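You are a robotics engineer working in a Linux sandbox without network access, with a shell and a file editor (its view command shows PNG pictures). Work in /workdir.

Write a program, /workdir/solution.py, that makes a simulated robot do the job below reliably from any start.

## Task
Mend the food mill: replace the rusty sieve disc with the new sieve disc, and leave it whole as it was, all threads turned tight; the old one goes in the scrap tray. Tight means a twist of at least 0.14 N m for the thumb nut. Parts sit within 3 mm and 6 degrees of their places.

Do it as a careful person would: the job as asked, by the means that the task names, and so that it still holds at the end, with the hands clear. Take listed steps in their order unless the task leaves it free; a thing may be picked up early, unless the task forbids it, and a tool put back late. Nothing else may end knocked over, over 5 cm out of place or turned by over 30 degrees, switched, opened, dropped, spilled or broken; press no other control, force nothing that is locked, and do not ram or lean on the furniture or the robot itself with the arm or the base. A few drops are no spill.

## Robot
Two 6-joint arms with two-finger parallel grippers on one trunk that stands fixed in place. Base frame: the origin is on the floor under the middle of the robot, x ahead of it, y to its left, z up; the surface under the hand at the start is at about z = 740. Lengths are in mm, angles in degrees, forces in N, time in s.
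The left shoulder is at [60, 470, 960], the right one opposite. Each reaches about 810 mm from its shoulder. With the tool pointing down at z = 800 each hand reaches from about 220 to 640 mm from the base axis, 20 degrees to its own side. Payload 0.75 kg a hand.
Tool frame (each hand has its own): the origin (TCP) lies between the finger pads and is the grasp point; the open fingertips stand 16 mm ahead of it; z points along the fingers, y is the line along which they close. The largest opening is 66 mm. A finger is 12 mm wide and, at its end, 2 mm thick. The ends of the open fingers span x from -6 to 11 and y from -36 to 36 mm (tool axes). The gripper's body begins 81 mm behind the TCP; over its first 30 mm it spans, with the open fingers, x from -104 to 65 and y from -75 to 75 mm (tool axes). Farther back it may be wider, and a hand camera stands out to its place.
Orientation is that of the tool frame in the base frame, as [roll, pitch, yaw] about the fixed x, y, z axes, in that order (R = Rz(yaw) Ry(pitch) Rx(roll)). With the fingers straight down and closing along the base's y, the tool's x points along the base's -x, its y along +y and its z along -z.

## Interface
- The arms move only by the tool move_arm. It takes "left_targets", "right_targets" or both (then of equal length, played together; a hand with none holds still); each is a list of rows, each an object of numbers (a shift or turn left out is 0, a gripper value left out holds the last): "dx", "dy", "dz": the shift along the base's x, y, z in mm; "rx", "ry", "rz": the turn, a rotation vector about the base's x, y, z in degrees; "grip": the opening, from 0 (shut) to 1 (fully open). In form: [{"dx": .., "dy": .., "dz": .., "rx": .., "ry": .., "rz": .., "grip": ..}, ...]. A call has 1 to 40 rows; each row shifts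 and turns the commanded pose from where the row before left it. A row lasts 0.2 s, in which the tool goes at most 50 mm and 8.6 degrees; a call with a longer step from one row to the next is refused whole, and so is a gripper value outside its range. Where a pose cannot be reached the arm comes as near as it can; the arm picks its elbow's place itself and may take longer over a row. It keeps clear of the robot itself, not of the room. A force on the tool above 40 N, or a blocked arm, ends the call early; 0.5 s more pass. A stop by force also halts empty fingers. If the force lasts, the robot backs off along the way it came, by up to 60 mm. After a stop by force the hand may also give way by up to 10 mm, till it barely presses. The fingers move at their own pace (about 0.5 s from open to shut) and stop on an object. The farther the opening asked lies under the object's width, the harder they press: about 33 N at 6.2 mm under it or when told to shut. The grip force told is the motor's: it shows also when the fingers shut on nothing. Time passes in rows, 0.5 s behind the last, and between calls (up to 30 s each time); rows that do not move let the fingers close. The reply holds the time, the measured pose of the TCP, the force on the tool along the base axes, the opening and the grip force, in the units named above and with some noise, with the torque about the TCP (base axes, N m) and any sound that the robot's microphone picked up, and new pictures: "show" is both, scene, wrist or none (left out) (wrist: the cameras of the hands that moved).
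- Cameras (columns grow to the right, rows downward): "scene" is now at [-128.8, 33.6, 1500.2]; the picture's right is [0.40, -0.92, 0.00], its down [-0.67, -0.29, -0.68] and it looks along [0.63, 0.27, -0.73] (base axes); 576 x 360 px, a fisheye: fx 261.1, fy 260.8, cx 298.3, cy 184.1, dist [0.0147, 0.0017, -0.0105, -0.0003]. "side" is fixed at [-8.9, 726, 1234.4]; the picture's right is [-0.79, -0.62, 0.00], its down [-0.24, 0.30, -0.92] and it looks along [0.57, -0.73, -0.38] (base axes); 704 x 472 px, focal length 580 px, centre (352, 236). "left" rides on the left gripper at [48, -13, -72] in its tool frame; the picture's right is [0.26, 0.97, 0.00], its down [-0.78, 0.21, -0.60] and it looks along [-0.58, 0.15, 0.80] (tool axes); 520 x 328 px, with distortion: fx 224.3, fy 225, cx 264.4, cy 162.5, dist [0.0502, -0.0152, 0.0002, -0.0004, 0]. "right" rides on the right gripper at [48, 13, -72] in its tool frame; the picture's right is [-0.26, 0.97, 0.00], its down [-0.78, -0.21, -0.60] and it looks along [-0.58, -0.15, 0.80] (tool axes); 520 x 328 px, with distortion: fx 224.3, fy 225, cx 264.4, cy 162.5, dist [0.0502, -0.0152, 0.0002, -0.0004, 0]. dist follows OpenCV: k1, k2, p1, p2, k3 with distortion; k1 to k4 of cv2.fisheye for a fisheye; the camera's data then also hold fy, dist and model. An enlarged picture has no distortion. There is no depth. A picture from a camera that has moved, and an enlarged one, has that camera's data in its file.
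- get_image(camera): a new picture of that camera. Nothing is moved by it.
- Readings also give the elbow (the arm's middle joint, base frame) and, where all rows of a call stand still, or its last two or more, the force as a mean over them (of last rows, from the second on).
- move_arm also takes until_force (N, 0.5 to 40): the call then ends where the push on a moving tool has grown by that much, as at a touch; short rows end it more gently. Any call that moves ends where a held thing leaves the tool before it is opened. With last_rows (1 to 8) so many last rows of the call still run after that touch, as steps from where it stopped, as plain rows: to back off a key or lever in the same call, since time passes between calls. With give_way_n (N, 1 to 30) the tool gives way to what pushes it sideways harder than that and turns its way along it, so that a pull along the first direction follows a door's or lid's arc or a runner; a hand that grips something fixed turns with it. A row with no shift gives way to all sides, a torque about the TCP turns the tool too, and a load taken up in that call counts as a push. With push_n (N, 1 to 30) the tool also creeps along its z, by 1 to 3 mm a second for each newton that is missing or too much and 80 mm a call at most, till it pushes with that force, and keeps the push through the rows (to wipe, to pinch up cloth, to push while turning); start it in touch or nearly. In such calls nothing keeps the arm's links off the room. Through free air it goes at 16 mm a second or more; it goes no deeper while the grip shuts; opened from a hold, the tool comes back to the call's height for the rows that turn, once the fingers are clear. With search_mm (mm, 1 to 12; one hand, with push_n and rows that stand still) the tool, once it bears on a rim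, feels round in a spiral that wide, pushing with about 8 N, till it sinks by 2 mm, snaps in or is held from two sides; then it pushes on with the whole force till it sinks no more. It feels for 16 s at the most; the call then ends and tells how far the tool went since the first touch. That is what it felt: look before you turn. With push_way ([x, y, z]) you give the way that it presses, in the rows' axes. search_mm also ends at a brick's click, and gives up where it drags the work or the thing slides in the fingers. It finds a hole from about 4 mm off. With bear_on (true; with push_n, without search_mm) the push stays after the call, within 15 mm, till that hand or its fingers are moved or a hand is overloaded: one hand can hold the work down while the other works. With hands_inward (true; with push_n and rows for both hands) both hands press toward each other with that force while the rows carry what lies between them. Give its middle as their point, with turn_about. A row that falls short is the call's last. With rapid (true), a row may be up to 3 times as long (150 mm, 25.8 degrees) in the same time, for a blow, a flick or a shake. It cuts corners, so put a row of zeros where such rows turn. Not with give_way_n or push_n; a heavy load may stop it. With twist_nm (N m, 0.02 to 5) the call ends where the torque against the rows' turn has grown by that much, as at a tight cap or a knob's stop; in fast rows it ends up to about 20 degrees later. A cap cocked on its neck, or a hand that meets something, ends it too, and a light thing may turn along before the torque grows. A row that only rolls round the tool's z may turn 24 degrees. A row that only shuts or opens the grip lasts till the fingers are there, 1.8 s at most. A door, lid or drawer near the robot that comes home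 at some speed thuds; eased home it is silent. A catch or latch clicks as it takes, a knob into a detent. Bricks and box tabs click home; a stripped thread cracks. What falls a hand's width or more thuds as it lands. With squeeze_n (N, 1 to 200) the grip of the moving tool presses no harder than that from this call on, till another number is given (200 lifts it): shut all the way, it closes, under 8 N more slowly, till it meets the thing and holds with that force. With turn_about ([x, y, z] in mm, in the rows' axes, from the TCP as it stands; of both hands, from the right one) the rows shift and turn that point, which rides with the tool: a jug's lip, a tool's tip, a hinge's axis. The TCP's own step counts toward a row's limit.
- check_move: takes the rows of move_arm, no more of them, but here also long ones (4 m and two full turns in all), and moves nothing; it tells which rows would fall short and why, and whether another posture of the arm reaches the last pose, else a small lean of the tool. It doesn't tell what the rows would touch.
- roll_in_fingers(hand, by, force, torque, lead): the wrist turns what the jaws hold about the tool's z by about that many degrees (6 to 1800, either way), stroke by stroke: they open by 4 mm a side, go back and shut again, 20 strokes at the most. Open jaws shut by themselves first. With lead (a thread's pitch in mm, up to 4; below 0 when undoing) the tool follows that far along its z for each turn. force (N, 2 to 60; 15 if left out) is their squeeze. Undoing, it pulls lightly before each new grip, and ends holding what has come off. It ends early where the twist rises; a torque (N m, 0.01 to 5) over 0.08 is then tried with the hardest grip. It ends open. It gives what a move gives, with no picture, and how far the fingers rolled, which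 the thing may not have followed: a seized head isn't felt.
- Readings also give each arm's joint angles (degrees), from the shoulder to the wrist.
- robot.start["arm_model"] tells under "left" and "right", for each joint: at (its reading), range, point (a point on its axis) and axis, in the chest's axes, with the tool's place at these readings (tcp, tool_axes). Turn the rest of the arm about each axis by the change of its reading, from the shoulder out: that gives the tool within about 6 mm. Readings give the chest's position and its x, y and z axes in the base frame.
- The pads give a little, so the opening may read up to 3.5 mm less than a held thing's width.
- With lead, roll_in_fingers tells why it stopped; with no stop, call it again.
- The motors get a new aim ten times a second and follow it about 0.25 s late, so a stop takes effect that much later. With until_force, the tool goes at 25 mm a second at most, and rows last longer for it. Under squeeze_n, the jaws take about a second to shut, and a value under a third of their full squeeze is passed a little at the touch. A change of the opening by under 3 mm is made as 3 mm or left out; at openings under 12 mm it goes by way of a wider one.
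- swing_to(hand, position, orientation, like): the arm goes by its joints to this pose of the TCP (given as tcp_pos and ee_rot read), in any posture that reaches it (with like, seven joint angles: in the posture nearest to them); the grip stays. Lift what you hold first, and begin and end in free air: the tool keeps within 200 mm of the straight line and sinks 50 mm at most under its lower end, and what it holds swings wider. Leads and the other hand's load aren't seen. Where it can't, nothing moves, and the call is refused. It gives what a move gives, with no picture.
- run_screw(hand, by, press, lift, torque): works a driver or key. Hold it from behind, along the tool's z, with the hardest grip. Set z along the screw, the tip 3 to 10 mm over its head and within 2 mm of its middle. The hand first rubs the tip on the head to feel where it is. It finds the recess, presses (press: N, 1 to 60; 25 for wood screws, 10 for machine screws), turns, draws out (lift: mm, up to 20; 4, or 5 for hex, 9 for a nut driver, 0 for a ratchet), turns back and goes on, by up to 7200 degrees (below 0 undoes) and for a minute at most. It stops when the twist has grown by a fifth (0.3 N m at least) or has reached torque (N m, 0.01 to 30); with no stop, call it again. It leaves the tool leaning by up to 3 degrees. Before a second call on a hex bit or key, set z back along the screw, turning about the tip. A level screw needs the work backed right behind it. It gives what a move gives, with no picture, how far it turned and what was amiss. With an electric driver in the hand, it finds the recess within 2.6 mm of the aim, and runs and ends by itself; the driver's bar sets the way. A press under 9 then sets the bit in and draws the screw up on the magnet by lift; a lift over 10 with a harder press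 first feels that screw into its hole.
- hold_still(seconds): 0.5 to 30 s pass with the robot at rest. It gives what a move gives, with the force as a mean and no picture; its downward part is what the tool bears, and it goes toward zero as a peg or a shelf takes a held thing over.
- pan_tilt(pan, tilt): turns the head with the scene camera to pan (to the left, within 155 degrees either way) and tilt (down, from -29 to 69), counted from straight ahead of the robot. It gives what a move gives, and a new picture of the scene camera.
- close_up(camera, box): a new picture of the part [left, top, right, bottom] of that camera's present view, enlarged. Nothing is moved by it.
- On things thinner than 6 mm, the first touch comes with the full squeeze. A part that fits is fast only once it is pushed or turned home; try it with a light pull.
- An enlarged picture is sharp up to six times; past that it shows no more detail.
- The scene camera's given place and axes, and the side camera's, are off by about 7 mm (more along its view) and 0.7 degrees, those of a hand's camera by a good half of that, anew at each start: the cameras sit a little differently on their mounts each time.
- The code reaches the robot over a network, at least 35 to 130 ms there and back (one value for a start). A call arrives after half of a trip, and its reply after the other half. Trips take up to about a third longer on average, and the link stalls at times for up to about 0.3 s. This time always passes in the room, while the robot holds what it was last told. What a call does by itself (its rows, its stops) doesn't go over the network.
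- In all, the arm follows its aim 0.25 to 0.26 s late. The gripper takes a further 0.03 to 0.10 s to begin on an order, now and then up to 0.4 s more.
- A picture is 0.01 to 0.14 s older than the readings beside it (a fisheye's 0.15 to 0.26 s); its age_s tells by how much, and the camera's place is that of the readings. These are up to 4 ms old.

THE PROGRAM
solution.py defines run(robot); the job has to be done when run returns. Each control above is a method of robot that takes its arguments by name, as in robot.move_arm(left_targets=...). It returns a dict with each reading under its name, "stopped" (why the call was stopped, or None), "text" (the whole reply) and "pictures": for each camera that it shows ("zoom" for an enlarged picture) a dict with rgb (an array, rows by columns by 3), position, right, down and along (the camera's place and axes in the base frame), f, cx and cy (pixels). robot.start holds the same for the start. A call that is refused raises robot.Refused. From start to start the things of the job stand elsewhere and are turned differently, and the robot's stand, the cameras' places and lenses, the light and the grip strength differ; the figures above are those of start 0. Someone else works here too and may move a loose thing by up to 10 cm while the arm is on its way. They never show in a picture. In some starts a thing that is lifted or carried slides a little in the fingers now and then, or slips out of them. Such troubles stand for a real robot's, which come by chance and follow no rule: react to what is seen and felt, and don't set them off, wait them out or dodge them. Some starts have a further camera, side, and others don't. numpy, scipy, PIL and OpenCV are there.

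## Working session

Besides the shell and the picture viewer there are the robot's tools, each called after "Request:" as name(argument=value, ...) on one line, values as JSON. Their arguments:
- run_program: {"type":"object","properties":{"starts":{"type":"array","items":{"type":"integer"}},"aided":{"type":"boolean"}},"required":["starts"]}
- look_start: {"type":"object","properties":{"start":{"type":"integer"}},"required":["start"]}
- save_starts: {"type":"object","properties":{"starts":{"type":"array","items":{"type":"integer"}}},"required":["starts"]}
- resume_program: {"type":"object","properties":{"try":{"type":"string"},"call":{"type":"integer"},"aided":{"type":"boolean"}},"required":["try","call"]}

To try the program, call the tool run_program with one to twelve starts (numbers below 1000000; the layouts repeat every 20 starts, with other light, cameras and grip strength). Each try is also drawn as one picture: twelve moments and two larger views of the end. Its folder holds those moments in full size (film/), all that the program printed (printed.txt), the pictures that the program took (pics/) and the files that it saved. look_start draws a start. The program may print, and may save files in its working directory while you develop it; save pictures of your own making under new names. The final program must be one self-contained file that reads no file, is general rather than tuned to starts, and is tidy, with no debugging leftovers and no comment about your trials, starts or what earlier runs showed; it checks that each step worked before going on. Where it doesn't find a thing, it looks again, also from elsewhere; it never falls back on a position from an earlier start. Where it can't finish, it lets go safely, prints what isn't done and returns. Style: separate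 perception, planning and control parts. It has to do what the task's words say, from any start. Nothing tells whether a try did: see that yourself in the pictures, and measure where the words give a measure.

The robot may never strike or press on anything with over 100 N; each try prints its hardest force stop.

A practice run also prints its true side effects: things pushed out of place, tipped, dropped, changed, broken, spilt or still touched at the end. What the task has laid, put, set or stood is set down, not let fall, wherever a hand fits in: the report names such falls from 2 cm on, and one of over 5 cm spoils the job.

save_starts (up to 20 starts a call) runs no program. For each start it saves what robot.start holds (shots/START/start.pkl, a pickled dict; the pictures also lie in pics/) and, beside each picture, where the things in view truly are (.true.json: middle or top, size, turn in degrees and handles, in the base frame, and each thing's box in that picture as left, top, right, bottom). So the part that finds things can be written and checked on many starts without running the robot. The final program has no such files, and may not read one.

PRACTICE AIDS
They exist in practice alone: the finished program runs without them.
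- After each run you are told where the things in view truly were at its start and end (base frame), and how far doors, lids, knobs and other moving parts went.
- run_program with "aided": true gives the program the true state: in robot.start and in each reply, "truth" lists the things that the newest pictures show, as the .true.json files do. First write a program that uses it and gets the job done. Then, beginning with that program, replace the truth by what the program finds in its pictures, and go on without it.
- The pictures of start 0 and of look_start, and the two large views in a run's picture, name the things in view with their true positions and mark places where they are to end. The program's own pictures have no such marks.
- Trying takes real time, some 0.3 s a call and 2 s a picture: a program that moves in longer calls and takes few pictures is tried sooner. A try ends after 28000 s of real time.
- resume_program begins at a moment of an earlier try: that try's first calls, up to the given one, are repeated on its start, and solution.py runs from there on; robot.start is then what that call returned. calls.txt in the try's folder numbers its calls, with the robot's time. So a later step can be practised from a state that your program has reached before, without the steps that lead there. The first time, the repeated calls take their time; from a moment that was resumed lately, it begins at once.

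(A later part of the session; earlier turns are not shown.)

```bash
cd /workdir; for s in 81 86 88; do echo == $s; grep -n "INJECT" runs/049_start$s/log.txt | cut -c1-150; sed -n '/INJECT rusty/,$p' runs/049_start$s/log.txt | grep -v "anchor\|grip(\|settle" | cut -c1-220 | head -24; done
```

```text
== 81
148: 182        INJECT thumb nut <364.0 -40.8 927.9 y-122.4 l1.0> bowl <362.8 -41.5 740.0 y-122.2 l0.0> 0 16
259: 265        INJECT crank <297.5 -280.6 802.2 y137.9 l0.4> bowl <362.5 -41.5 740.0 y-122.1 l0.0> 16 17
333: 327        INJECT paddle <366.4 -284.1 890.8 y-149.5 l0.7> bowl <362.2 -41.4 740.0 y-122.5 l0.0> 11 20
== 86
202: 221        INJECT bridge <424.8 -232.7 945.3 y-94.6 l8.2> bowl <370.8 -146.9 740.0 y-61.3 l0.0> 6 28
317: 343        INJECT rusty disc <369.7 -146.0 955.1 y-60.8 l0.6> bowl <370.7 -147.4 740.0 y-61.2 l0.0> 2 22
 343        INJECT rusty disc <369.7 -146.0 955.1 y-60.8 l0.6> bowl <370.7 -147.4 740.0 y-61.2 l0.0> 2 22
 346      !! put_down Dropped [the rusty disc is not where it was]
 346    !! lay_aside Dropped [the rusty disc is not where it was]
 346  !! scrap Dropped [the rusty disc is not where it was]
 346  CHECKPOINT next: find the rusty disc 631s 464MB
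 346  SEATS {}
 346  recover(rusty disc)
 346    clear_hands()
 349    find(rusty disc)
 349      peer(rusty disc)
 357        refit(food mill, [V96], arr) -> True s0.70 d[-0.6  -0.41  0.    0.    0.   -0.12] <370.1 -147.8 740.0 y-61.3 l0.0>
 357        refit(food mill, [V96,V97,V98,V99], arr) -> True s0.70 d[ 0.01  0.    0.    0.    0.   -0.02] <370.1 -147.8 740.0 y-61.3 l0.0>
 357          fit_on_spindle(rusty disc, [V96,V97,V98,V99], [0,4,8,12]) -> [<370.0 -148.1 771.8 y-61.3 l0.6>,0.54] 
 357        search_bowl(rusty disc, [V96,V97,V98,V99]) -> True 
 357      = peer [V96,V97,V98,V99] 
 357    = find [V96,V97,V98,V99] 
 357  FOUND rusty disc <370.0 -148.1 771.8 y-61.3 l0.6> mid [ 369.87 -148.13  784.96] astray False in_mill True  T: bowl [354, -103, 821] y-61.0 t0; rusty [373, -146, 786] y-62.0 t0
 357  CHECKPOINT next: put the rusty disc in the scrap tray 646s 491MB
 357  SEATS {'rusty disc': [0.4, -1.2, 0.6, 0.0]}
 357  scrap()
 357    take(rusty disc, function)
 357    !! take Trouble [the rusty disc is out of reach]
 357  !! scrap Trouble [the rusty disc is out of reach]
 357  empty_hands()
== 88
138: 169        INJECT thumb nut <373.4 -164.6 927.5 y-82.3 l1.1> bowl <372.9 -165.7 740.0 y-82.2 l0.0> 0 12
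249: 259        INJECT crank <469.0 -391.8 905.3 y157.6 l4.7> bowl <373.0 -165.7 740.0 y-82.0 l0.0> 11 22
323: 323        INJECT paddle <352.8 -523.7 859.1 y-119.1 l0.3> bowl <372.8 -165.9 740.0 y-82.3 l0.0> 16 21
365: 357        INJECT rusty disc <372.0 -167.0 926.6 y-82.6 l1.0> bowl <374.4 -166.4 740.0 y-82.4 l0.0> 0 19
 357        INJECT rusty disc <372.0 -167.0 926.6 y-82.6 l1.0> bowl <374.4 -166.4 740.0 y-82.4 l0.0> 0 19
 360      !! put_down Dropped [the rusty disc is not where it was]
 360    !! lay_aside Dropped [the rusty disc is not where it was]
 360  !! scrap Dropped [the rusty disc is not where it was]
 360  CHECKPOINT next: find the rusty disc 483s 476MB
 360  SEATS {}
 360  recover(rusty disc)
 360    clear_hands()
 363    find(rusty disc)
 363      peer(rusty disc)
 372        refit(food mill, [V85], arr) -> True s0.66 d[-1.78  0.16  0.    0.    0.    0.  ] <372.6 -166.3 740.0 y-82.4 l0.0>
 372        refit(food mill, [V85,V86,V87,V88], arr) -> True s0.64 d[-0.01  0.01  0.    0.    0.   -0.03] <372.6 -166.3 740.0 y-82.4 l0.0>
 372          fit_on_spindle(rusty disc, [V85,V86,V87,V88], [0,4,8,12]) -> [<372.3 -166.7 771.7 y-82.4 l0.4>,0.52] 
 372        search_bowl(rusty disc, [V85,V86,V87,V88]) -> True 
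 372      = peer [V85,V86,V87,V88] 
 372    = find [V85,V86,V87,V88] 
 372  FOUND rusty disc <372.3 -166.7 771.7 y-82.4 l0.4> mid [ 372.24 -166.62  784.82] astray False in_mill True  T: bowl [366, -113, 821] y-82.0 t0; rusty [369, -160, 786] y-86.0 t0
 372  CHECKPOINT next: put the rusty disc in the scrap tray 516s 493MB
 372  SEATS {'rusty disc': [0.5, -1.3, 0.4, 0.0]}
 372  scrap()
 372    take(rusty disc, function)
 372    !! take Trouble [the rusty disc is out of reach]
 372  !! scrap Trouble [the rusty disc is out of reach]
 372  empty_hands()
```

```bash
cd /workdir; ls; wc -l src/*.py; cat src/e_plan.py
```

```text
__pycache__
dev
env.sh
pics
runs
shots
solution.py
src
src_bak_038
src_bak_048
start0
tab.py
   246 src/a_geom.py
   248 src/b_shape.py
   222 src/c_view.py
   461 src/d_fit.py
   279 src/e_plan.py
   225 src/f_arm.py
    63 src/g_team.py
   179 src/h_eyes.py
   146 src/i_hand.py
   135 src/j_nut.py
   216 src/k_job.py
    13 src/l_run.py
  2433 total


# =============================================================================
# Planning: grasps, places, viewpoints and routes
# =============================================================================

TILT = 26.0                         # the hand leans by this, so that the spindle passes its palm
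SPARE = 14.0                        # how much wider than a hub the fingers open
HOVER = 45.0                        # the hand waits this far over a grasp
LEEWAY = 25.0                       # room round a carried part, which may slide in the fingers
SLACK = 1.5                         # by so much a part on the spindle can yield to the hand
UPRIGHT = 15.0                      # a part that leans more than this has fallen over
MIDWAY = np.array([300, 0, BENCH])  # both arms reach the bench round here
WORKTOP = (238, -600), (680, 490)   # corners of the part of the bench where things may be put


def ease(chain, *tools):
    """How comfortably an arm reaches all these poses; negative where it doesn't."""
    least = np.inf
    for tool in tools:
        q = chain.posture(tool)
        room = chain.room(q)
        if room < 3:
            return -1.0
        least = min(least, min(room, 25) * (1 - abs(q[3]) / 250 - abs(q[5]) / 600))
    return least


def grasp_at(hold, azimuth, tilt, roll=0):
    """The tool's pose in a part's frame, when the pads lie on either side of a point."""
    return pose(hold, hand_axes(azimuth, tilt, roll)) @ pose(-PAD)


def standing(part):
    """A part's pose without the little lean that it may have."""
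    if part.astray or lean_of(part.pose) > UPRIGHT:
        return part.pose
    return upright(*carry(part.pose, (0, 0, part.grip)) - part.grip * UP, yaw_of(part.pose))


def alike_poses(part, at):
    """The poses in which a part looks the same as in this one."""
    return [at @ upright(0, 0, 0, yaw) for yaw in range(0, 360, part.period or 10)]


def lift_for(part):
    """How far over its seat a part is clear of the spindle."""
    return TIP - part.seat + LEEWAY


def way_out(scene, part):
    """How far a part has to be lifted from where it lies."""
    if part.in_mill:
        return lift_for(part) - scene.off_seat(part)[1]
    if part.astray:
        return max(HOVER, BENCH + RIM + LEEWAY - part.outline[:, 2].min())
    space = Space(scene.placed(part))
    needed = min(space.room([part.placed], 5, 0) - 1, 4)
    return next((height - 5 for height in np.arange(10, HOVER + 1, 5)
                 if space.room([(part.shape, raised(part.pose, height))], 5, 0) < needed), HOVER)


def worth(chain, space, part, at, grasp, lift, needed=2.0):
    """How good it is to take or leave a part at a pose with a grasp; negative without the needed room."""
    tool = at @ grasp
    if tool[2, 2] > -0.3:
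        return -1.0
    comfort = ease(chain, tool, raised(tool, lift))
    if comfort < 0:
        return -1.0
    room, own = 10.0, Space([(part.shape, at)])
    for height in (0, 10, 22, 45, max(lift, 60)):
        hand = hand_at(raised(tool, height), part.width + SPARE)
        room = min(room, space.room(hand, 10, BENCH - 3), 10 if own.room(hand, 4, 0) > 0.5 else 0)
        if room < needed:
            return -1.0
    return comfort + room + own.room(hand_at(tool, part.width + SPARE), 4, 0)


def best_seat(chain, space, scene, part, grasp, needed=2.0):
    """The worth of seating a part with a grasp, and the pose for it; rather just as it was than only alike."""
    poses = alike_poses(part, scene.seat(part))
    values = np.array([worth(chain, space, part, at, grasp, lift_for(part), needed) for at in poses])
    values[1:] *= 0.1 if part.period else 1
    return values.max(), poses[values.argmax()]


def grasps_for(chain, space, part, at, lift):
    """The grasps that take an upright part at a pose, with their worth, best first."""
    grasps = [grasp_at(part.holds[0], azimuth, TILT) for azimuth in range(0, 360, 10)]
    options = [(worth(chain, space, part, at, grasp, lift), grasp) for grasp in grasps]
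    return sorted((option for option in options if option[0] > 0), key=lambda option: -option[0])


def grasp_for_seat(chain, space, scene, part, at):
    """The best grasp that takes a part at a pose and also seats it, or None."""
    options = grasps_for(chain, space, part, at, HOVER)
    if part.period:
        options = [(min(value, best_seat(chain, space, scene, part, grasp)[0]), grasp) for value, grasp in options]
    value, grasp = max(options, key=lambda option: option[0], default=(-1, None))
    return grasp if value > 0 else None


def places_for(chain, scene, space, part, grasp, near, rest=np.eye(4)):
    """Poses on the bench at which a held part can be left, those near a point first."""
    spots = grid(*WORKTOP, 20)
    reach = np.linalg.norm((spots - chain.shoulder)[:, :2], axis=1)
    cost = np.linalg.norm((spots - near)[:, :2], axis=1) + 0.8 * np.abs(reach - 420)
    for thing in scene.things:
        if thing.pose is not None and thing is not part:
            low = carry(thing.pose, thing.shape.skin[::4])
            gaps = np.linalg.norm(spots[:, None, :2] - low[:, :2], axis=2).min(1)
            gaps[np.linalg.norm((spots - thing.pose[:3, 3])[:, :2], axis=1) < 80] = 0
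            cost += np.where(gaps < 40, np.inf, 3 * np.maximum(min(part.radius, 55) + 55 - gaps, 0))
    options = [(cost[i] + 0.7 * abs(swerve), i, swerve) for i in np.flatnonzero((reach < 680) & np.isfinite(cost))
               for swerve in (0, 30, -30, 60, -60, 90, -90)]
    facing = azimuth_of((rest @ grasp)[:3, 2])
    for _, i, swerve in sorted(options)[:600]:
        at = upright(*spots[i], azimuth_of(spots[i] - chain.shoulder) + swerve - facing) @ rest
        outline = carry(at, part.shape.corners)[:, :2]
        if ((outline >= WORKTOP[0]) & (outline <= WORKTOP[1])).all() and (
                space.room([(part.shape, at)], 30, 0) > 18 and worth(chain, space, part, at, grasp, HOVER) > 12):
            yield at


def regrasps(chain, scene, space, part, at, lift, rests):
    """Grasps on a fallen part at a pose, each with a place on the bench where it leaves it in one of these rests."""
    def handy(tool):
        return tool[2, 2] < -0.35 and abs(tool[2, 1]) < 0.55

    if any(space.room([(part.shape, raised(at, height))], 3, 0) < -2 for height in np.arange(15, lift, 10)):
        return
    grasps = [grasp_at(hold, azimuth, tilt, roll) for hold in part.holds for azimuth in range(0, 360, 10)
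              for tilt in range(0, 180, 13) for roll in (0, 180)]
    options = [(worth(chain, space, part, at, grasp, lift), grasp) for grasp in grasps if handy(at @ grasp)]
    options = sorted(((value - 20 * abs((at @ grasp)[2, 1]), grasp) for value, grasp in options if value > 0),
                     key=lambda option: -option[0])
    for rest in rests:
        ways = [(grasp, alike_rest) for _, grasp in options for alike_rest in alike_poses(part, rest)
                if handy(alike_rest @ grasp) and Space([]).room(hand_at(alike_rest @ grasp, OPEN), 1, 0) > 0]
        for grasp, alike_rest in ways[::len(ways) // 20 + 1]:
            places = places_for(chain, scene, space, part, grasp, at[:3, 3], alike_rest)
            yield from ((grasp, place) for place in itertools.islice(places, 1))


def righting(chains, scene, space, part):
    """An arm's chain, a grasp on a fallen part and a place to leave it at; or None.

    The part then lies more nearly upright, or else so that a further step can make it so.
    """
    def steps(at, lift, rests):
        return ((chain, *step) for chain in chains for step in regrasps(chain, scene, space, part, at, lift, rests))

    def better(at):
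        return [rest for rest in rests if lean_of(rest) < max(lean_of(at) - UPRIGHT, 1)]

    rests, lift = sorted(rests_of(part), key=lean_of), way_out(scene, part)
    best = next(steps(part.pose, lift, better(part.pose)), None)
    for step in [] if best else itertools.islice(steps(part.pose, lift, rests), 0, 40, 4):
        if next(steps(step[2], HOVER, better(step[2])), None):
            return step
        best = best or (step if part.astray else None)
    return best


def viewpoints(chain, space, point, distance, elevations):
    """Postures from which an arm's camera sees a point: (comfort, the camera's place, joints)."""
    mount = chain.mount()
    sight = mount[:3, :3] @ unit(np.array([0, -0.25, 1]))
    radial, found = azimuth_of(point - chain.shoulder), []
    for elevation in elevations:
        for azimuth in radial + np.arange(-105, 106, 15):
            for roll in (0, 35, -35):
                axes = hand_axes(azimuth, 67 - elevation, roll)
                tool = pose(point - axes @ (distance * sight + mount[:3, 3]), axes)
                comfort = ease(chain, tool)
                if comfort > 4 and space.room(hand_at(tool, OPEN), 25) > 20:
                    found.append((comfort - abs(roll) / 10, carry(tool, mount[:3, 3]), chain.posture(tool)))
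    return found


def sweep(start, goal):
    """Joint readings along the even way between two postures."""
    count = int((np.abs(goal - start) / (3.5, 3.5, 4, 7, 7, 7.5)).max()) + 1
    return [start + (goal - start) * i / count for i in range(1, count + 1)]


def straight(chain, q, shift):
    """Joint readings from a posture along a straight shift, as far as the arm can."""
    tool, path = chain.true_pose(q), [q]
    count = int(np.ceil(np.linalg.norm(shift) / 20))
    for i in range(1, count + 1):
        q = chain.true_joints(shifted(tool, shift * i / count), q)
        if chain.room(q) < 1:
            break
        path.append(q)
    return path


def route(chain, room, start, goal, margin):
    """Joint readings that lead to a posture and keep some room (a function of the joints); or None.

    Less than the margin will do on the way out of a tight place, and if there is no other way.
    """
    def clear(path, needed):
        return all(room(q) >= needed for q in path)

    def way_up(q, height):
        for aside in [np.zeros(3)] + [far * heading(azimuth) for far in (40, 80) for azimuth in range(0, 360, 45)]:
            path = straight(chain, q, aside)
            path += straight(chain, path[-1], max(height - chain.true_pose(q)[2, 3], 0) * UP)[1:]
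            if clear(path, min(12, room(q) - 2)):
                return path

    ways = {}
    for needed in (0.8 * margin, min(10, room(start) - 2, room(goal) - 2)):
        for folded, height in itertools.product((False, True), (0, 830, 880, 930, 980, 1040, 1100)):
            if height not in ways:
                ways[height] = way_up(start, height), way_up(goal, height)
            up, down = ways[height]
            if up and down:
                stops = [up[-1], *[np.r_[q[0], 5, 70, 0, 85, q[5]] for q in (start, goal) if folded], down[-1]]
                across = [q for a, b in zip(stops, stops[1:]) for q in sweep(a, b)]
                if clear(across, needed):
                    return up[1:] + across + down[::-1][1:]


def stroke_range(chain, nut):
    """How an arm can best turn the nut: the hand's tilt, and its azimuths as a run of tens."""
    for tilt in (0, 8, 16, 24):
        runs, last = [[]], None
        for azimuth in range(-360, 361, 10):
            tool = stroke_pose(nut, azimuth, tilt)
            q = chain.posture(raised(tool, 12))
            fine = chain.room(q) > 3 and chain.room(chain.posture(tool)) > 3
            if not fine or (last is not None and np.abs(q - last).max() > 25):
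                runs.append([])
            if fine:
                runs[-1].append(azimuth)
            last = q if fine else None
        run = max(runs, key=len)
        if len(run) >= 9:
            spare = max(len(run) - 31, 0) // 2
            return tilt, run[spare:len(run) - spare]
    return None, []


def stroke_pose(nut, azimuth, tilt):
    """The tool's pose for turning the nut."""
    return pose(nut[:3, 3] + (9.5 + tilt / 10) * UP, hand_axes(azimuth, tilt)) @ pose((0, 0, -PAD[2]))


def posture_over(chain, tool, height):
    """A posture at some height over a pose; near the end of the arm's reach, the fingers lean outward."""
    outward = azimuth_of(tool[:3, 3] - chain.shoulder)
    for lean in (0, 4, 8, 12):
        q = chain.posture(displaced(tool, np.r_[height * UP, lean * heading(outward - 90)]))
        if chain.room(q) > 3:
            return q


def resting_posture(chain):
    """Where an arm waits, out of the way and out of the head's sight."""
    return chain.posture(pose((300, 430 * np.sign(chain.shoulder[1]), 1050), hand_axes(0, 0)))


def calibration_postures(chain, space):
    """Postures that show the bench from many sides, with each joint at many angles."""
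    side = np.sign(chain.shoulder[1])
    for x, y, z, azimuth, tilt, roll in [
            (330, 380, 1000, 40, 0, 0), (400, 430, 930, -20, 20, -70), (300, 330, 920, 100, 22, 110),
            (430, 300, 1040, 40, 25, 130), (380, 200, 1000, 80, 25, 100), (300, 160, 1060, -60, 15, -10),
            (400, 80, 1010, 60, 15, 0), (330, 30, 1000, 40, 25, -130), (420, 150, 1060, -10, 25, -160),
            (400, 280, 950, -60, 28, -130), (440, 380, 960, 40, 25, 140), (290, 250, 1080, 210, 20, -170)]:
        tools = [pose((x, side * y, z + more), hand_axes(-side * azimuth, tilt, -side * roll)) for more in (0, 40)]
        for tool in tools:
            if chain.room(chain.posture(tool)) > 3 and space.room(hand_at(tool, OPEN), 40) > 35:
                yield chain.posture(tool)
                break
```

```bash
cd /workdir; cat src/k_job.py src/l_run.py
```

```text
# =============================================================================
# The job
# =============================================================================

class Job:
    """The steps of mending the mill. What is due follows from where the things are."""

    MOST_STEPS = 70
    MOST_FAULTS = 4
    MOST_MISHAPS = 10

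    def __init__(self, robot):
        self.robot, self.scene = robot, Scene()
        self.team = Team(robot, self.scene)
        self.eyes = Eyes(robot, self.team, self.scene)
        self.handler = Handler(self.team, self.eyes, self.scene)
        self.driver = NutDriver(self.team, self.eyes, self.scene)
        self.surveyed = self.scrapped = self.checked = False

    def due(self):
        """The steps that are left, in their order: (words, function, arguments)."""
        scene = self.scene
        mended = self.scrapped and not scene.old.in_mill
        steps = [(not self.surveyed, "find the things", self.survey)]
        steps += [(thing.missing, f"find the {thing.name}", self.recover, thing) for thing in scene.things]
        steps += [(part.astray, f"take the {part.name} out of the bowl", self.rescue, part) for part in scene.parts]
        steps += [(scene.old.in_mill and part.in_mill, f"take off the {part.name}", self.remove, part)
                  for part in scene.parts[:1:-1]]
        steps += [(not mended, "put the rusty disc in the scrap tray", self.scrap)]
        steps += [(not (mended and scene.seated(part)) or self.team.holder(part),
                   f"put on the {part.name}", self.install, part) for part in scene.parts[1:]]
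        steps += [(not self.driver.tight, "turn the thumb nut tight", self.tighten),
                  (not self.checked, "check the mill", self.check)]
        return [step[1:] for step in steps if step[0]]

    def mend(self):
        """Does what is due until nothing is. What moves or slips is looked for and taken up again."""
        faults = 0
        for _ in range(self.MOST_STEPS):
            if not self.due():
                return self.team.rest()
            _, step, *things = self.due()[0]
            try:
                step(*things)
            except Lost as lost:
                lost.thing.missing = True
                lost.thing.mishaps += 3 if isinstance(lost, Stuck) else 1
                if lost.thing.mishaps > self.MOST_MISHAPS:
                    raise
            except (Trouble, self.robot.Refused):
                faults += 1
                if faults == self.MOST_FAULTS:
                    raise
                self.empty_hands()
                for thing in (self.scene.bowl, *things):
                    thing.missing = self.surveyed
        raise Trouble("too much went wrong")

    def survey(self):
        self.eyes.survey()
        self.surveyed = True

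    def take(self, part, choose):
        """The arm that holds a part; if none does, the one that a function chooses picks it up."""
        if self.team.holder(part):
            return self.team.holder(part)
        for _ in range(6):
            if lean_of(part.pose) < UPRIGHT:
                arm, grasp = choose(part)
                self.handler.pick(arm, part, grasp)
                return arm
            if not self.set_up(part):
                break
        raise Trouble(f"the {part.name} has fallen so that it can't be set up")

    def set_up(self, part):
        """Takes a fallen part out of the bowl, or turns it toward upright; False if no hand can."""
        arms = {arm.chain: arm for arm in self.team.nearest_first(part.pose[:3, 3]) if not arm.load}
        plan = righting(list(arms), self.scene, self.team.things(part), part)
        if not plan:
            return False
        chain, grasp, place = plan
        self.handler.pick(arms[chain], part, grasp)
        self.handler.put_down(arms[chain], place)
        if not self.eyes.inspect(part):
            raise Lost(part)
        return True

    def easiest(self, part, first=None):
        """An arm and a grasp for an upright part."""
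        for arm in sorted(self.team.arms, key=lambda arm: arm is not first):
            options = grasps_for(arm.chain, self.team.things(part), part, standing(part), way_out(self.scene, part))
            if options:
                return arm, options[0][1]
        raise Trouble(f"the {part.name} is out of reach")

    def for_seat(self, part, at):
        """An arm and a grasp that take a part at a pose and also seat it, or None."""
        for arm in self.team.arms:
            grasp = grasp_for_seat(arm.chain, self.team.things(part), self.scene, part, at)
            if grasp is not None:
                return arm, grasp

    def lay_aside(self, arm, near, suits=lambda at: True):
        part = arm.load
        at = next(filter(suits, places_for(arm.chain, self.scene, self.team.things(), part, arm.grasp, near)), None)
        if at is None:
            raise Trouble(f"there is no room for the {part.name}")
        self.handler.put_down(arm, at)

    def remove(self, part):
        """Takes the topmost part off the spindle and lays it beside the mill."""
        if part is self.scene.nut:
            self.driver.unscrew()
        arm = self.take(part, lambda part: self.easiest(part, self.driver.arm if part is self.scene.nut else None))
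        self.lay_aside(arm, self.scene.bowl.pose[:3, 3] + (0, 200 * np.sign(arm.chain.shoulder[1]), 0))

    def scrap(self):
        """Puts the rusty disc in the tray; it goes by way of the bench if it has to change hands."""
        scene, team, old = self.scene, self.team, self.scene.old
        bearer = team.nearest_first(scene.tray.pose[:3, 3])[0]
        arm = self.take(old, lambda part: self.easiest(part, bearer))
        space = team.things()
        value, at = max(((worth(arm.chain, space, old, at, arm.grasp, HOVER), at)
                         for at in alike_poses(old, raised(scene.tray.pose, TRAY_FLOOR))), key=lambda entry: entry[0])
        if value < 0:
            other = team.other(arm)
            self.lay_aside(arm, MIDWAY, lambda at: np.linalg.norm((at[:3, 3] - other.chain.shoulder)[:2]) < 660
                           and grasps_for(other.chain, space, old, at, HOVER))
            return team.retire(arm)
        self.handler.put_down(arm, at, scene.tray)
        self.handler.locate(arm, old, 5)
        self.scrapped = np.abs(carry(inverse(scene.tray.pose), old.pose[:3, 3])).max() < 20

    def install(self, part):
        """Puts a part on the spindle; first somewhere else, if the hand that can take it can't seat it."""
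        scene = self.scene
        if self.uncover(part):
            return
        arm = self.take(part, lambda part: self.for_seat(part, standing(part)) or self.easiest(part))
        value, at = best_seat(arm.chain, self.team.things(), scene, part, arm.grasp, -SLACK)
        if value < 0:
            return self.lay_aside(arm, MIDWAY, lambda at: self.for_seat(part, at))
        part.yaw_in_mill = yaw_of(inverse(scene.bowl.pose) @ at)
        self.handler.thread_on(arm)
        self.handler.withdraw(arm, part)
        self.handler.locate(arm, part, 3)

    def tighten(self):
        """Screws the nut on; one that doesn't get tight on its seat is taken off again."""
        self.driver.screw_on()
        if not self.driver.tight:
            self.remove(self.scene.nut)

    def check(self):
        """Looks the mill over. A crank that the nut has dragged along is turned back, and the nut tried again."""
        scene = self.scene
        for _ in range(14):
            views = self.eyes.confirm(scene.bowl)
            scene.crank.pose, _ = scene.fit_on_spindle(scene.crank, views)
            twist = scene.off_seat(scene.crank)[3]
            if abs(twist) < 3:
                break
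            self.driver.tight = False
            self.handler.swing_crank(twist)
        for part in (scene.bridge, scene.crank, scene.nut):
            if not scene.refit(part, views, freedom(1.5, 6, 0, 4), least=0.25):
                raise Lost(part)
        self.checked = self.driver.tight and all(map(scene.seated, scene.parts[1:]))

    def uncover(self, part):
        """Takes off the topmost part that lies over this one; False if there is none."""
        above = [other for other in self.scene.parts if other.in_mill and other.seat > part.seat]
        if above:
            self.remove(above[-1])
        return bool(above)

    def recover(self, thing):
        """Finds a thing again. A part that is nowhere to be seen may lie in the bowl, under the others."""
        self.clear_hands()
        if not thing.seat:
            self.eyes.confirm(thing)
        elif not self.eyes.find(thing):
            thing.pose = None
            if not self.uncover(self.scene.old):
                raise Trouble(f"the {thing.name} is nowhere to be seen")
            return
        thing.missing = False

    def rescue(self, part):
        """Gets a part out of the bowl, or else takes off what is in the way."""
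        if not self.set_up(part):
            part.missing = True
            if not self.uncover(self.scene.old):
                raise Trouble(f"the {part.name} has fallen so that it can't be taken")

    def clear_hands(self):
        """Takes the hands, with what they hold, away from whatever they are near."""
        for arm in self.team.arms:
            if self.team.things().room(arm.bodies(arm.tool)) < 15:
                arm.relax()
                if arm.load:
                    self.handler.lift(arm)
                else:
                    arm.grip(max(arm.opening, self.scene.bridge.width + 10))
                    arm.follow(straight(arm.chain, arm.q, HOVER * UP))

    def empty_hands(self):
        """Sets down what the hands hold, and takes them away."""
        self.clear_hands()
        for arm in self.team.arms:
            if arm.load:
                self.lay_aside(arm, arm.tool[:3, 3])
        self.team.rest()


def run(robot):
    job = Job(robot)
    try:
        job.mend()
    except (Trouble, robot.Refused) as trouble:
        left = [words for words, *_ in job.due()] or ["take the hands to their rest"]
        print(f"Stopped: {trouble}. Not done: {'; '.join(left)}.")
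        try:
            job.empty_hands()
        except (Trouble, robot.Refused) as further:
            print(f"The hands could not be cleared: {further}.")
```

```bash
cd /workdir; cat dev/offline.py; cat src/i_hand.py; tail -40 runs/049_start86/log.txt
```

```text
from cases import *
def team_at(run,call):
    S=pickle.load(open(f'/workdir/runs/{run}/states.pkl','rb')); st=S[max(c for c in S if c<=call)]
    sc,by=scene_at(run,call); r=type('R',(),{})(); r.start=start(int(run.split('start')[1])); T=Team(r,sc)
    for a,d in zip(T.arms,st['arms']):
        a.chain.__dict__.update(d['chain']); a.trim=d['trim']; a.q=d.get('q',d['aim']-(a.aim_for(d['aim'])-d['aim'])); a.load=by.get(d['load']); a.grasp=d['grasp']; a.opening=d.get('opening',a.load.width if a.load else 42)
    return T,sc


# =============================================================================
# Control: taking, leaving and seating parts
# =============================================================================

class Handler:
    """Moves parts between the mill and the bench, guided by the cameras."""

    def __init__(self, team, eyes, scene):
        self.team, self.eyes, self.scene = team, eyes, scene

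    def hover_over(self, part):
        """How far over its grasp a hand can safely look at a part."""
        if part.in_mill:
            return max(HOVER, TIP + 22 - part.seat - part.grip)
        return max(HOVER + 15, way_out(self.scene, part))

    def locate(self, arm, part, shift):
        """Sees from where the hand is just where a part lies."""
        scene = self.scene
        if part.in_mill or part.astray:
            view = self.eyes.look(arm, scene.bowl.outline, 0)
            scene.follow_mill([view], shift)
            found = part.astray or scene.refit(part, [view], freedom(1.5, 8, 3, 4), least=0.25)
        else:
            found = scene.refit(part, [self.eyes.look(arm, part.outline, shift + 5)], freedom(shift, 6, 2))
        if not found:
            raise Lost(part)

    def pick(self, arm, part, grasp):
        """Takes a part by its hub and lifts it clear."""
        arm.focus = PAD
        self.team.travel(arm, arm.chain.posture(raised(standing(part) @ grasp, self.hover_over(part))))
        self.locate(arm, part, 8)
        arm.grip(part.width + SPARE)
        arm.slide(raised(standing(part) @ grasp, 24), 15, across=1.5, height=3, angle=1.5)
        self.locate(arm, part, 3)
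        arm.slide(raised(standing(part) @ grasp, 8), 8, across=1.0, height=3, angle=1.0)
        if arm.slide(standing(part) @ grasp, 8) > 4 or abs(arm.grip(0) - part.width + 1.5) > 3:
            raise Lost(part)
        arm.load, arm.grasp = part, grasp
        self.lift(arm)

    def lift(self, arm):
        """Draws the held part straight up, off the spindle or the bench; leaves it if it sticks."""
        part, start = arm.load, arm.tool
        height = max(way_out(self.scene, part), 5)
        for rise_to in np.linspace(min(9, height / 2), height, int(height / 25) + 2):
            arm.follow(arm.line(raised(start, rise_to), 6), free=False)
            if arm.force[2] < -4:
                arm.lower(start, past=0)
                self.withdraw(arm, part)
                raise Stuck(part)
        self.feel_grip(arm)
        if part.in_mill and way_out(self.scene, part) > 5:
            arm.follow(straight(arm.chain, arm.q, way_out(self.scene, part) * UP))
        part.in_mill = part.astray = False

    def withdraw(self, arm, part):
        """Opens the fingers and takes them up, away from a part."""
        arm.load = None
        arm.grip(part.width + SPARE)
        arm.follow(straight(arm.chain, arm.q, self.hover_over(part) * UP))

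    def feel_grip(self, arm):
        """Looks how the held part sits in the fingers."""
        view = self.eyes.look(arm, arm.load.outline, 15)
        return self.eyes.check_grip(arm, [view]) or self.eyes.check_grip(arm, [view], 2.0)

    def put_down(self, arm, at, into=None):
        """Sets the held part down at a pose, which may be inside some thing, and lets go."""
        part = arm.load
        self.team.travel(arm, arm.chain.posture(raised(at @ arm.grasp, HOVER)))
        self.feel_grip(arm)
        if into and not self.scene.refit(into, [self.eyes.look(arm, into.outline)], freedom(8, 4), least=0.25):
            raise Lost(into)
        arm.focus = inverse(arm.grasp)[:3, 3]
        arm.slide(raised(at @ arm.grasp, 12), 10, across=2, height=3, angle=1)
        arm.lower(at @ arm.grasp)
        self.withdraw(arm, part)
        part.pose = pose((*part.pose[:2, 3], at[2, 3]), at[:3, :3])

    def align(self, arm, watcher, goal, height):
        """Brings the held part in line with the spindle, at a height over its seat."""
        part = arm.load
        for _ in range(4):
            views = [self.eyes.look(arm, np.vstack([self.scene.bowl.outline, part.outline]), 0)]
            views += [self.eyes.watch(watcher, part)] if watcher else []
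            self.scene.follow_mill(views, 3)
            if not (self.eyes.check_grip(arm, views, 0.5) or self.eyes.check_grip(arm, views, 1.5)):
                raise Trouble(f"the {part.name} can't be seen in the fingers")
            arm.focus = carry(inverse(arm.grasp), (0, 0, part.bore))
            error = arm.error(goal(height))
            if np.linalg.norm(error[:2]) < 0.5 and np.linalg.norm(error[3:]) < 1.0:
                break
            arm.settle(goal(height), across=0.4, height=2.5, angle=0.6)
            if np.linalg.norm(error[:2]) < 1.5 and np.linalg.norm(error[3:]) < 2.0:
                break

    def thread_on(self, arm):
        """Lowers the held part over the spindle onto its seat."""
        part = arm.load

        def goal(height):
            return raised(self.scene.seat(part), height) @ arm.grasp

        self.team.travel(arm, arm.chain.posture(goal(lift_for(part))))
        self.feel_grip(arm)
        gates, setbacks = list(part.gates), 0
        arm.slide(goal(lift_for(part)), 10, across=1.5, height=3, angle=1.5)
        height, watcher = lift_for(part), self.eyes.post(arm)
        while True:
            self.align(arm, watcher, goal, height)
            gates = [gate for gate in gates if gate + 8 < height]
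            stop = gates[0] + 5 if gates else part.rest
            part.in_mill = stop < part.gates[0]
            left = arm.lower(goal(stop), past=0 if gates else 6)
            if left < 3 and not gates:
                return
            setbacks += left >= 3
            if setbacks > 6:
                raise Trouble(f"the {part.name} doesn't go onto its seat")
            height = stop + left + (6 if left >= 3 else 0)
            if left >= 3:
                arm.follow(arm.line(goal(height), 6), free=False)

    def swing_crank(self, twist):
        """Turns the crank back by a twist, or some of it: the fingers shut gently round where its knob belongs."""
        scene, crank = self.scene, self.scene.crank
        goal = scene.seat(crank) @ upright(0, 0, 0, twist - np.clip(twist, -14, 14))
        space = self.team.things(crank)
        for arm in self.team.nearest_first(goal[:3, 3]):
            tools = [goal @ grasp_at(KNOB, azimuth, tilt) for azimuth in (0, 180) for tilt in (0, 15, -15, 30)]
            tools = [tool for tool in tools
                     if ease(arm.chain, tool, raised(tool, 35)) > 0 and space.room(hand_at(tool, OPEN)) > 3]
            if tools:
                arm.focus = PAD
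                self.team.travel(arm, arm.chain.posture(raised(tools[0], 35)))
                arm.grip(OPEN)
                arm.slide(tools[0], 8, across=0.6, height=3, angle=1.5)
                arm.grip(KNOB_WIDTH, 3)
                arm.grip(KNOB_WIDTH + SPARE)
                arm.follow(straight(arm.chain, arm.q, 35 * UP))
                return
        raise Trouble("the crank's knob is out of reach")
 374        sightings(food mill, [V104,V105], [<0.0 0.0 0.0 y0.0 l0.0>], [ 335.35 -182.5   705.  ], [ 405.35 -112.5   775.  ]) -> [[<370.5 -147.9 740.0 y-61.1 l0.0>,0.67],[<370.5 -147.6 740.0 y0.3 l0.0>,0.12],[<370.6 -148.0 740.0 y-148.7 l0.0>,0.00],[<370.6 -148.0 740.0 y-130.5 l0.0>,0.00],[<370.6 -148.0 740.0 y166.1 l0.0>,0.00]] 
 374      identify(food mill, [V104,V105]) -> [<370.5 -147.8 740.0 y-61.2 l0.0>,0.67] 
 374    = inspect [V104,V105] 
 374  FOUND food mill <370.5 -147.8 740.0 y-61.2 l0.0> mid [ 351.74 -106.15  821.4 ] astray False in_mill False  T: bowl [354, -103, 821] y-61.0 t0
 374  CHECKPOINT next: put the rusty disc in the scrap tray 677s 491MB
 374  SEATS {'rusty disc': [0.4, -1.2, 0.6, 0.0]}
 374  scrap()
 374    take(rusty disc, function)
 374    !! take Trouble [the rusty disc is out of reach]
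 374  !! scrap Trouble [the rusty disc is out of reach]
 374  FAILED the rusty disc is out of reach
 374  CHECKPOINT failed 677s 491MB
 374  Traceback (most recent call last):
  File "solution.py", line 2567, in stepwise
    try: job.mend(); print('DONE',{t.name:t.mishaps for t in job.scene.things if t.mishaps})
         ~~~~~~~~^^
  File "solution.py", line 2250, in mend
    step(*things)
    ~~~~^^^^^^^^^
  File "solution.py", line 2459, in g
    try: r=f(self,*a,**k)
           ~^^^^^^^^^^^^^
  File "solution.py", line 2328, in scrap
    arm = self.take(old, lambda part: self.easiest(part, bearer))
  File "solution.py", line 2459, in g
    try: r=f(self,*a,**k)
           ~^^^^^^^^^^^^^
  File "solution.py", line 2275, in take
    arm, grasp = choose(part)
                 ~~~~~~^^^^^^
  File "solution.py", line 2328, in <lambda>
    arm = self.take(old, lambda part: self.easiest(part, bearer))
                                      ~~~~~~~~~~~~^^^^^^^^^^^^^^
  File "solution.py", line 2301, in easiest
    raise Trouble(f"the {part.name} is out of reach")
<run_path>.Trouble: the rusty disc is out of reach

 374  empty_hands()
 374    clear_hands()
 375  END 679s
```

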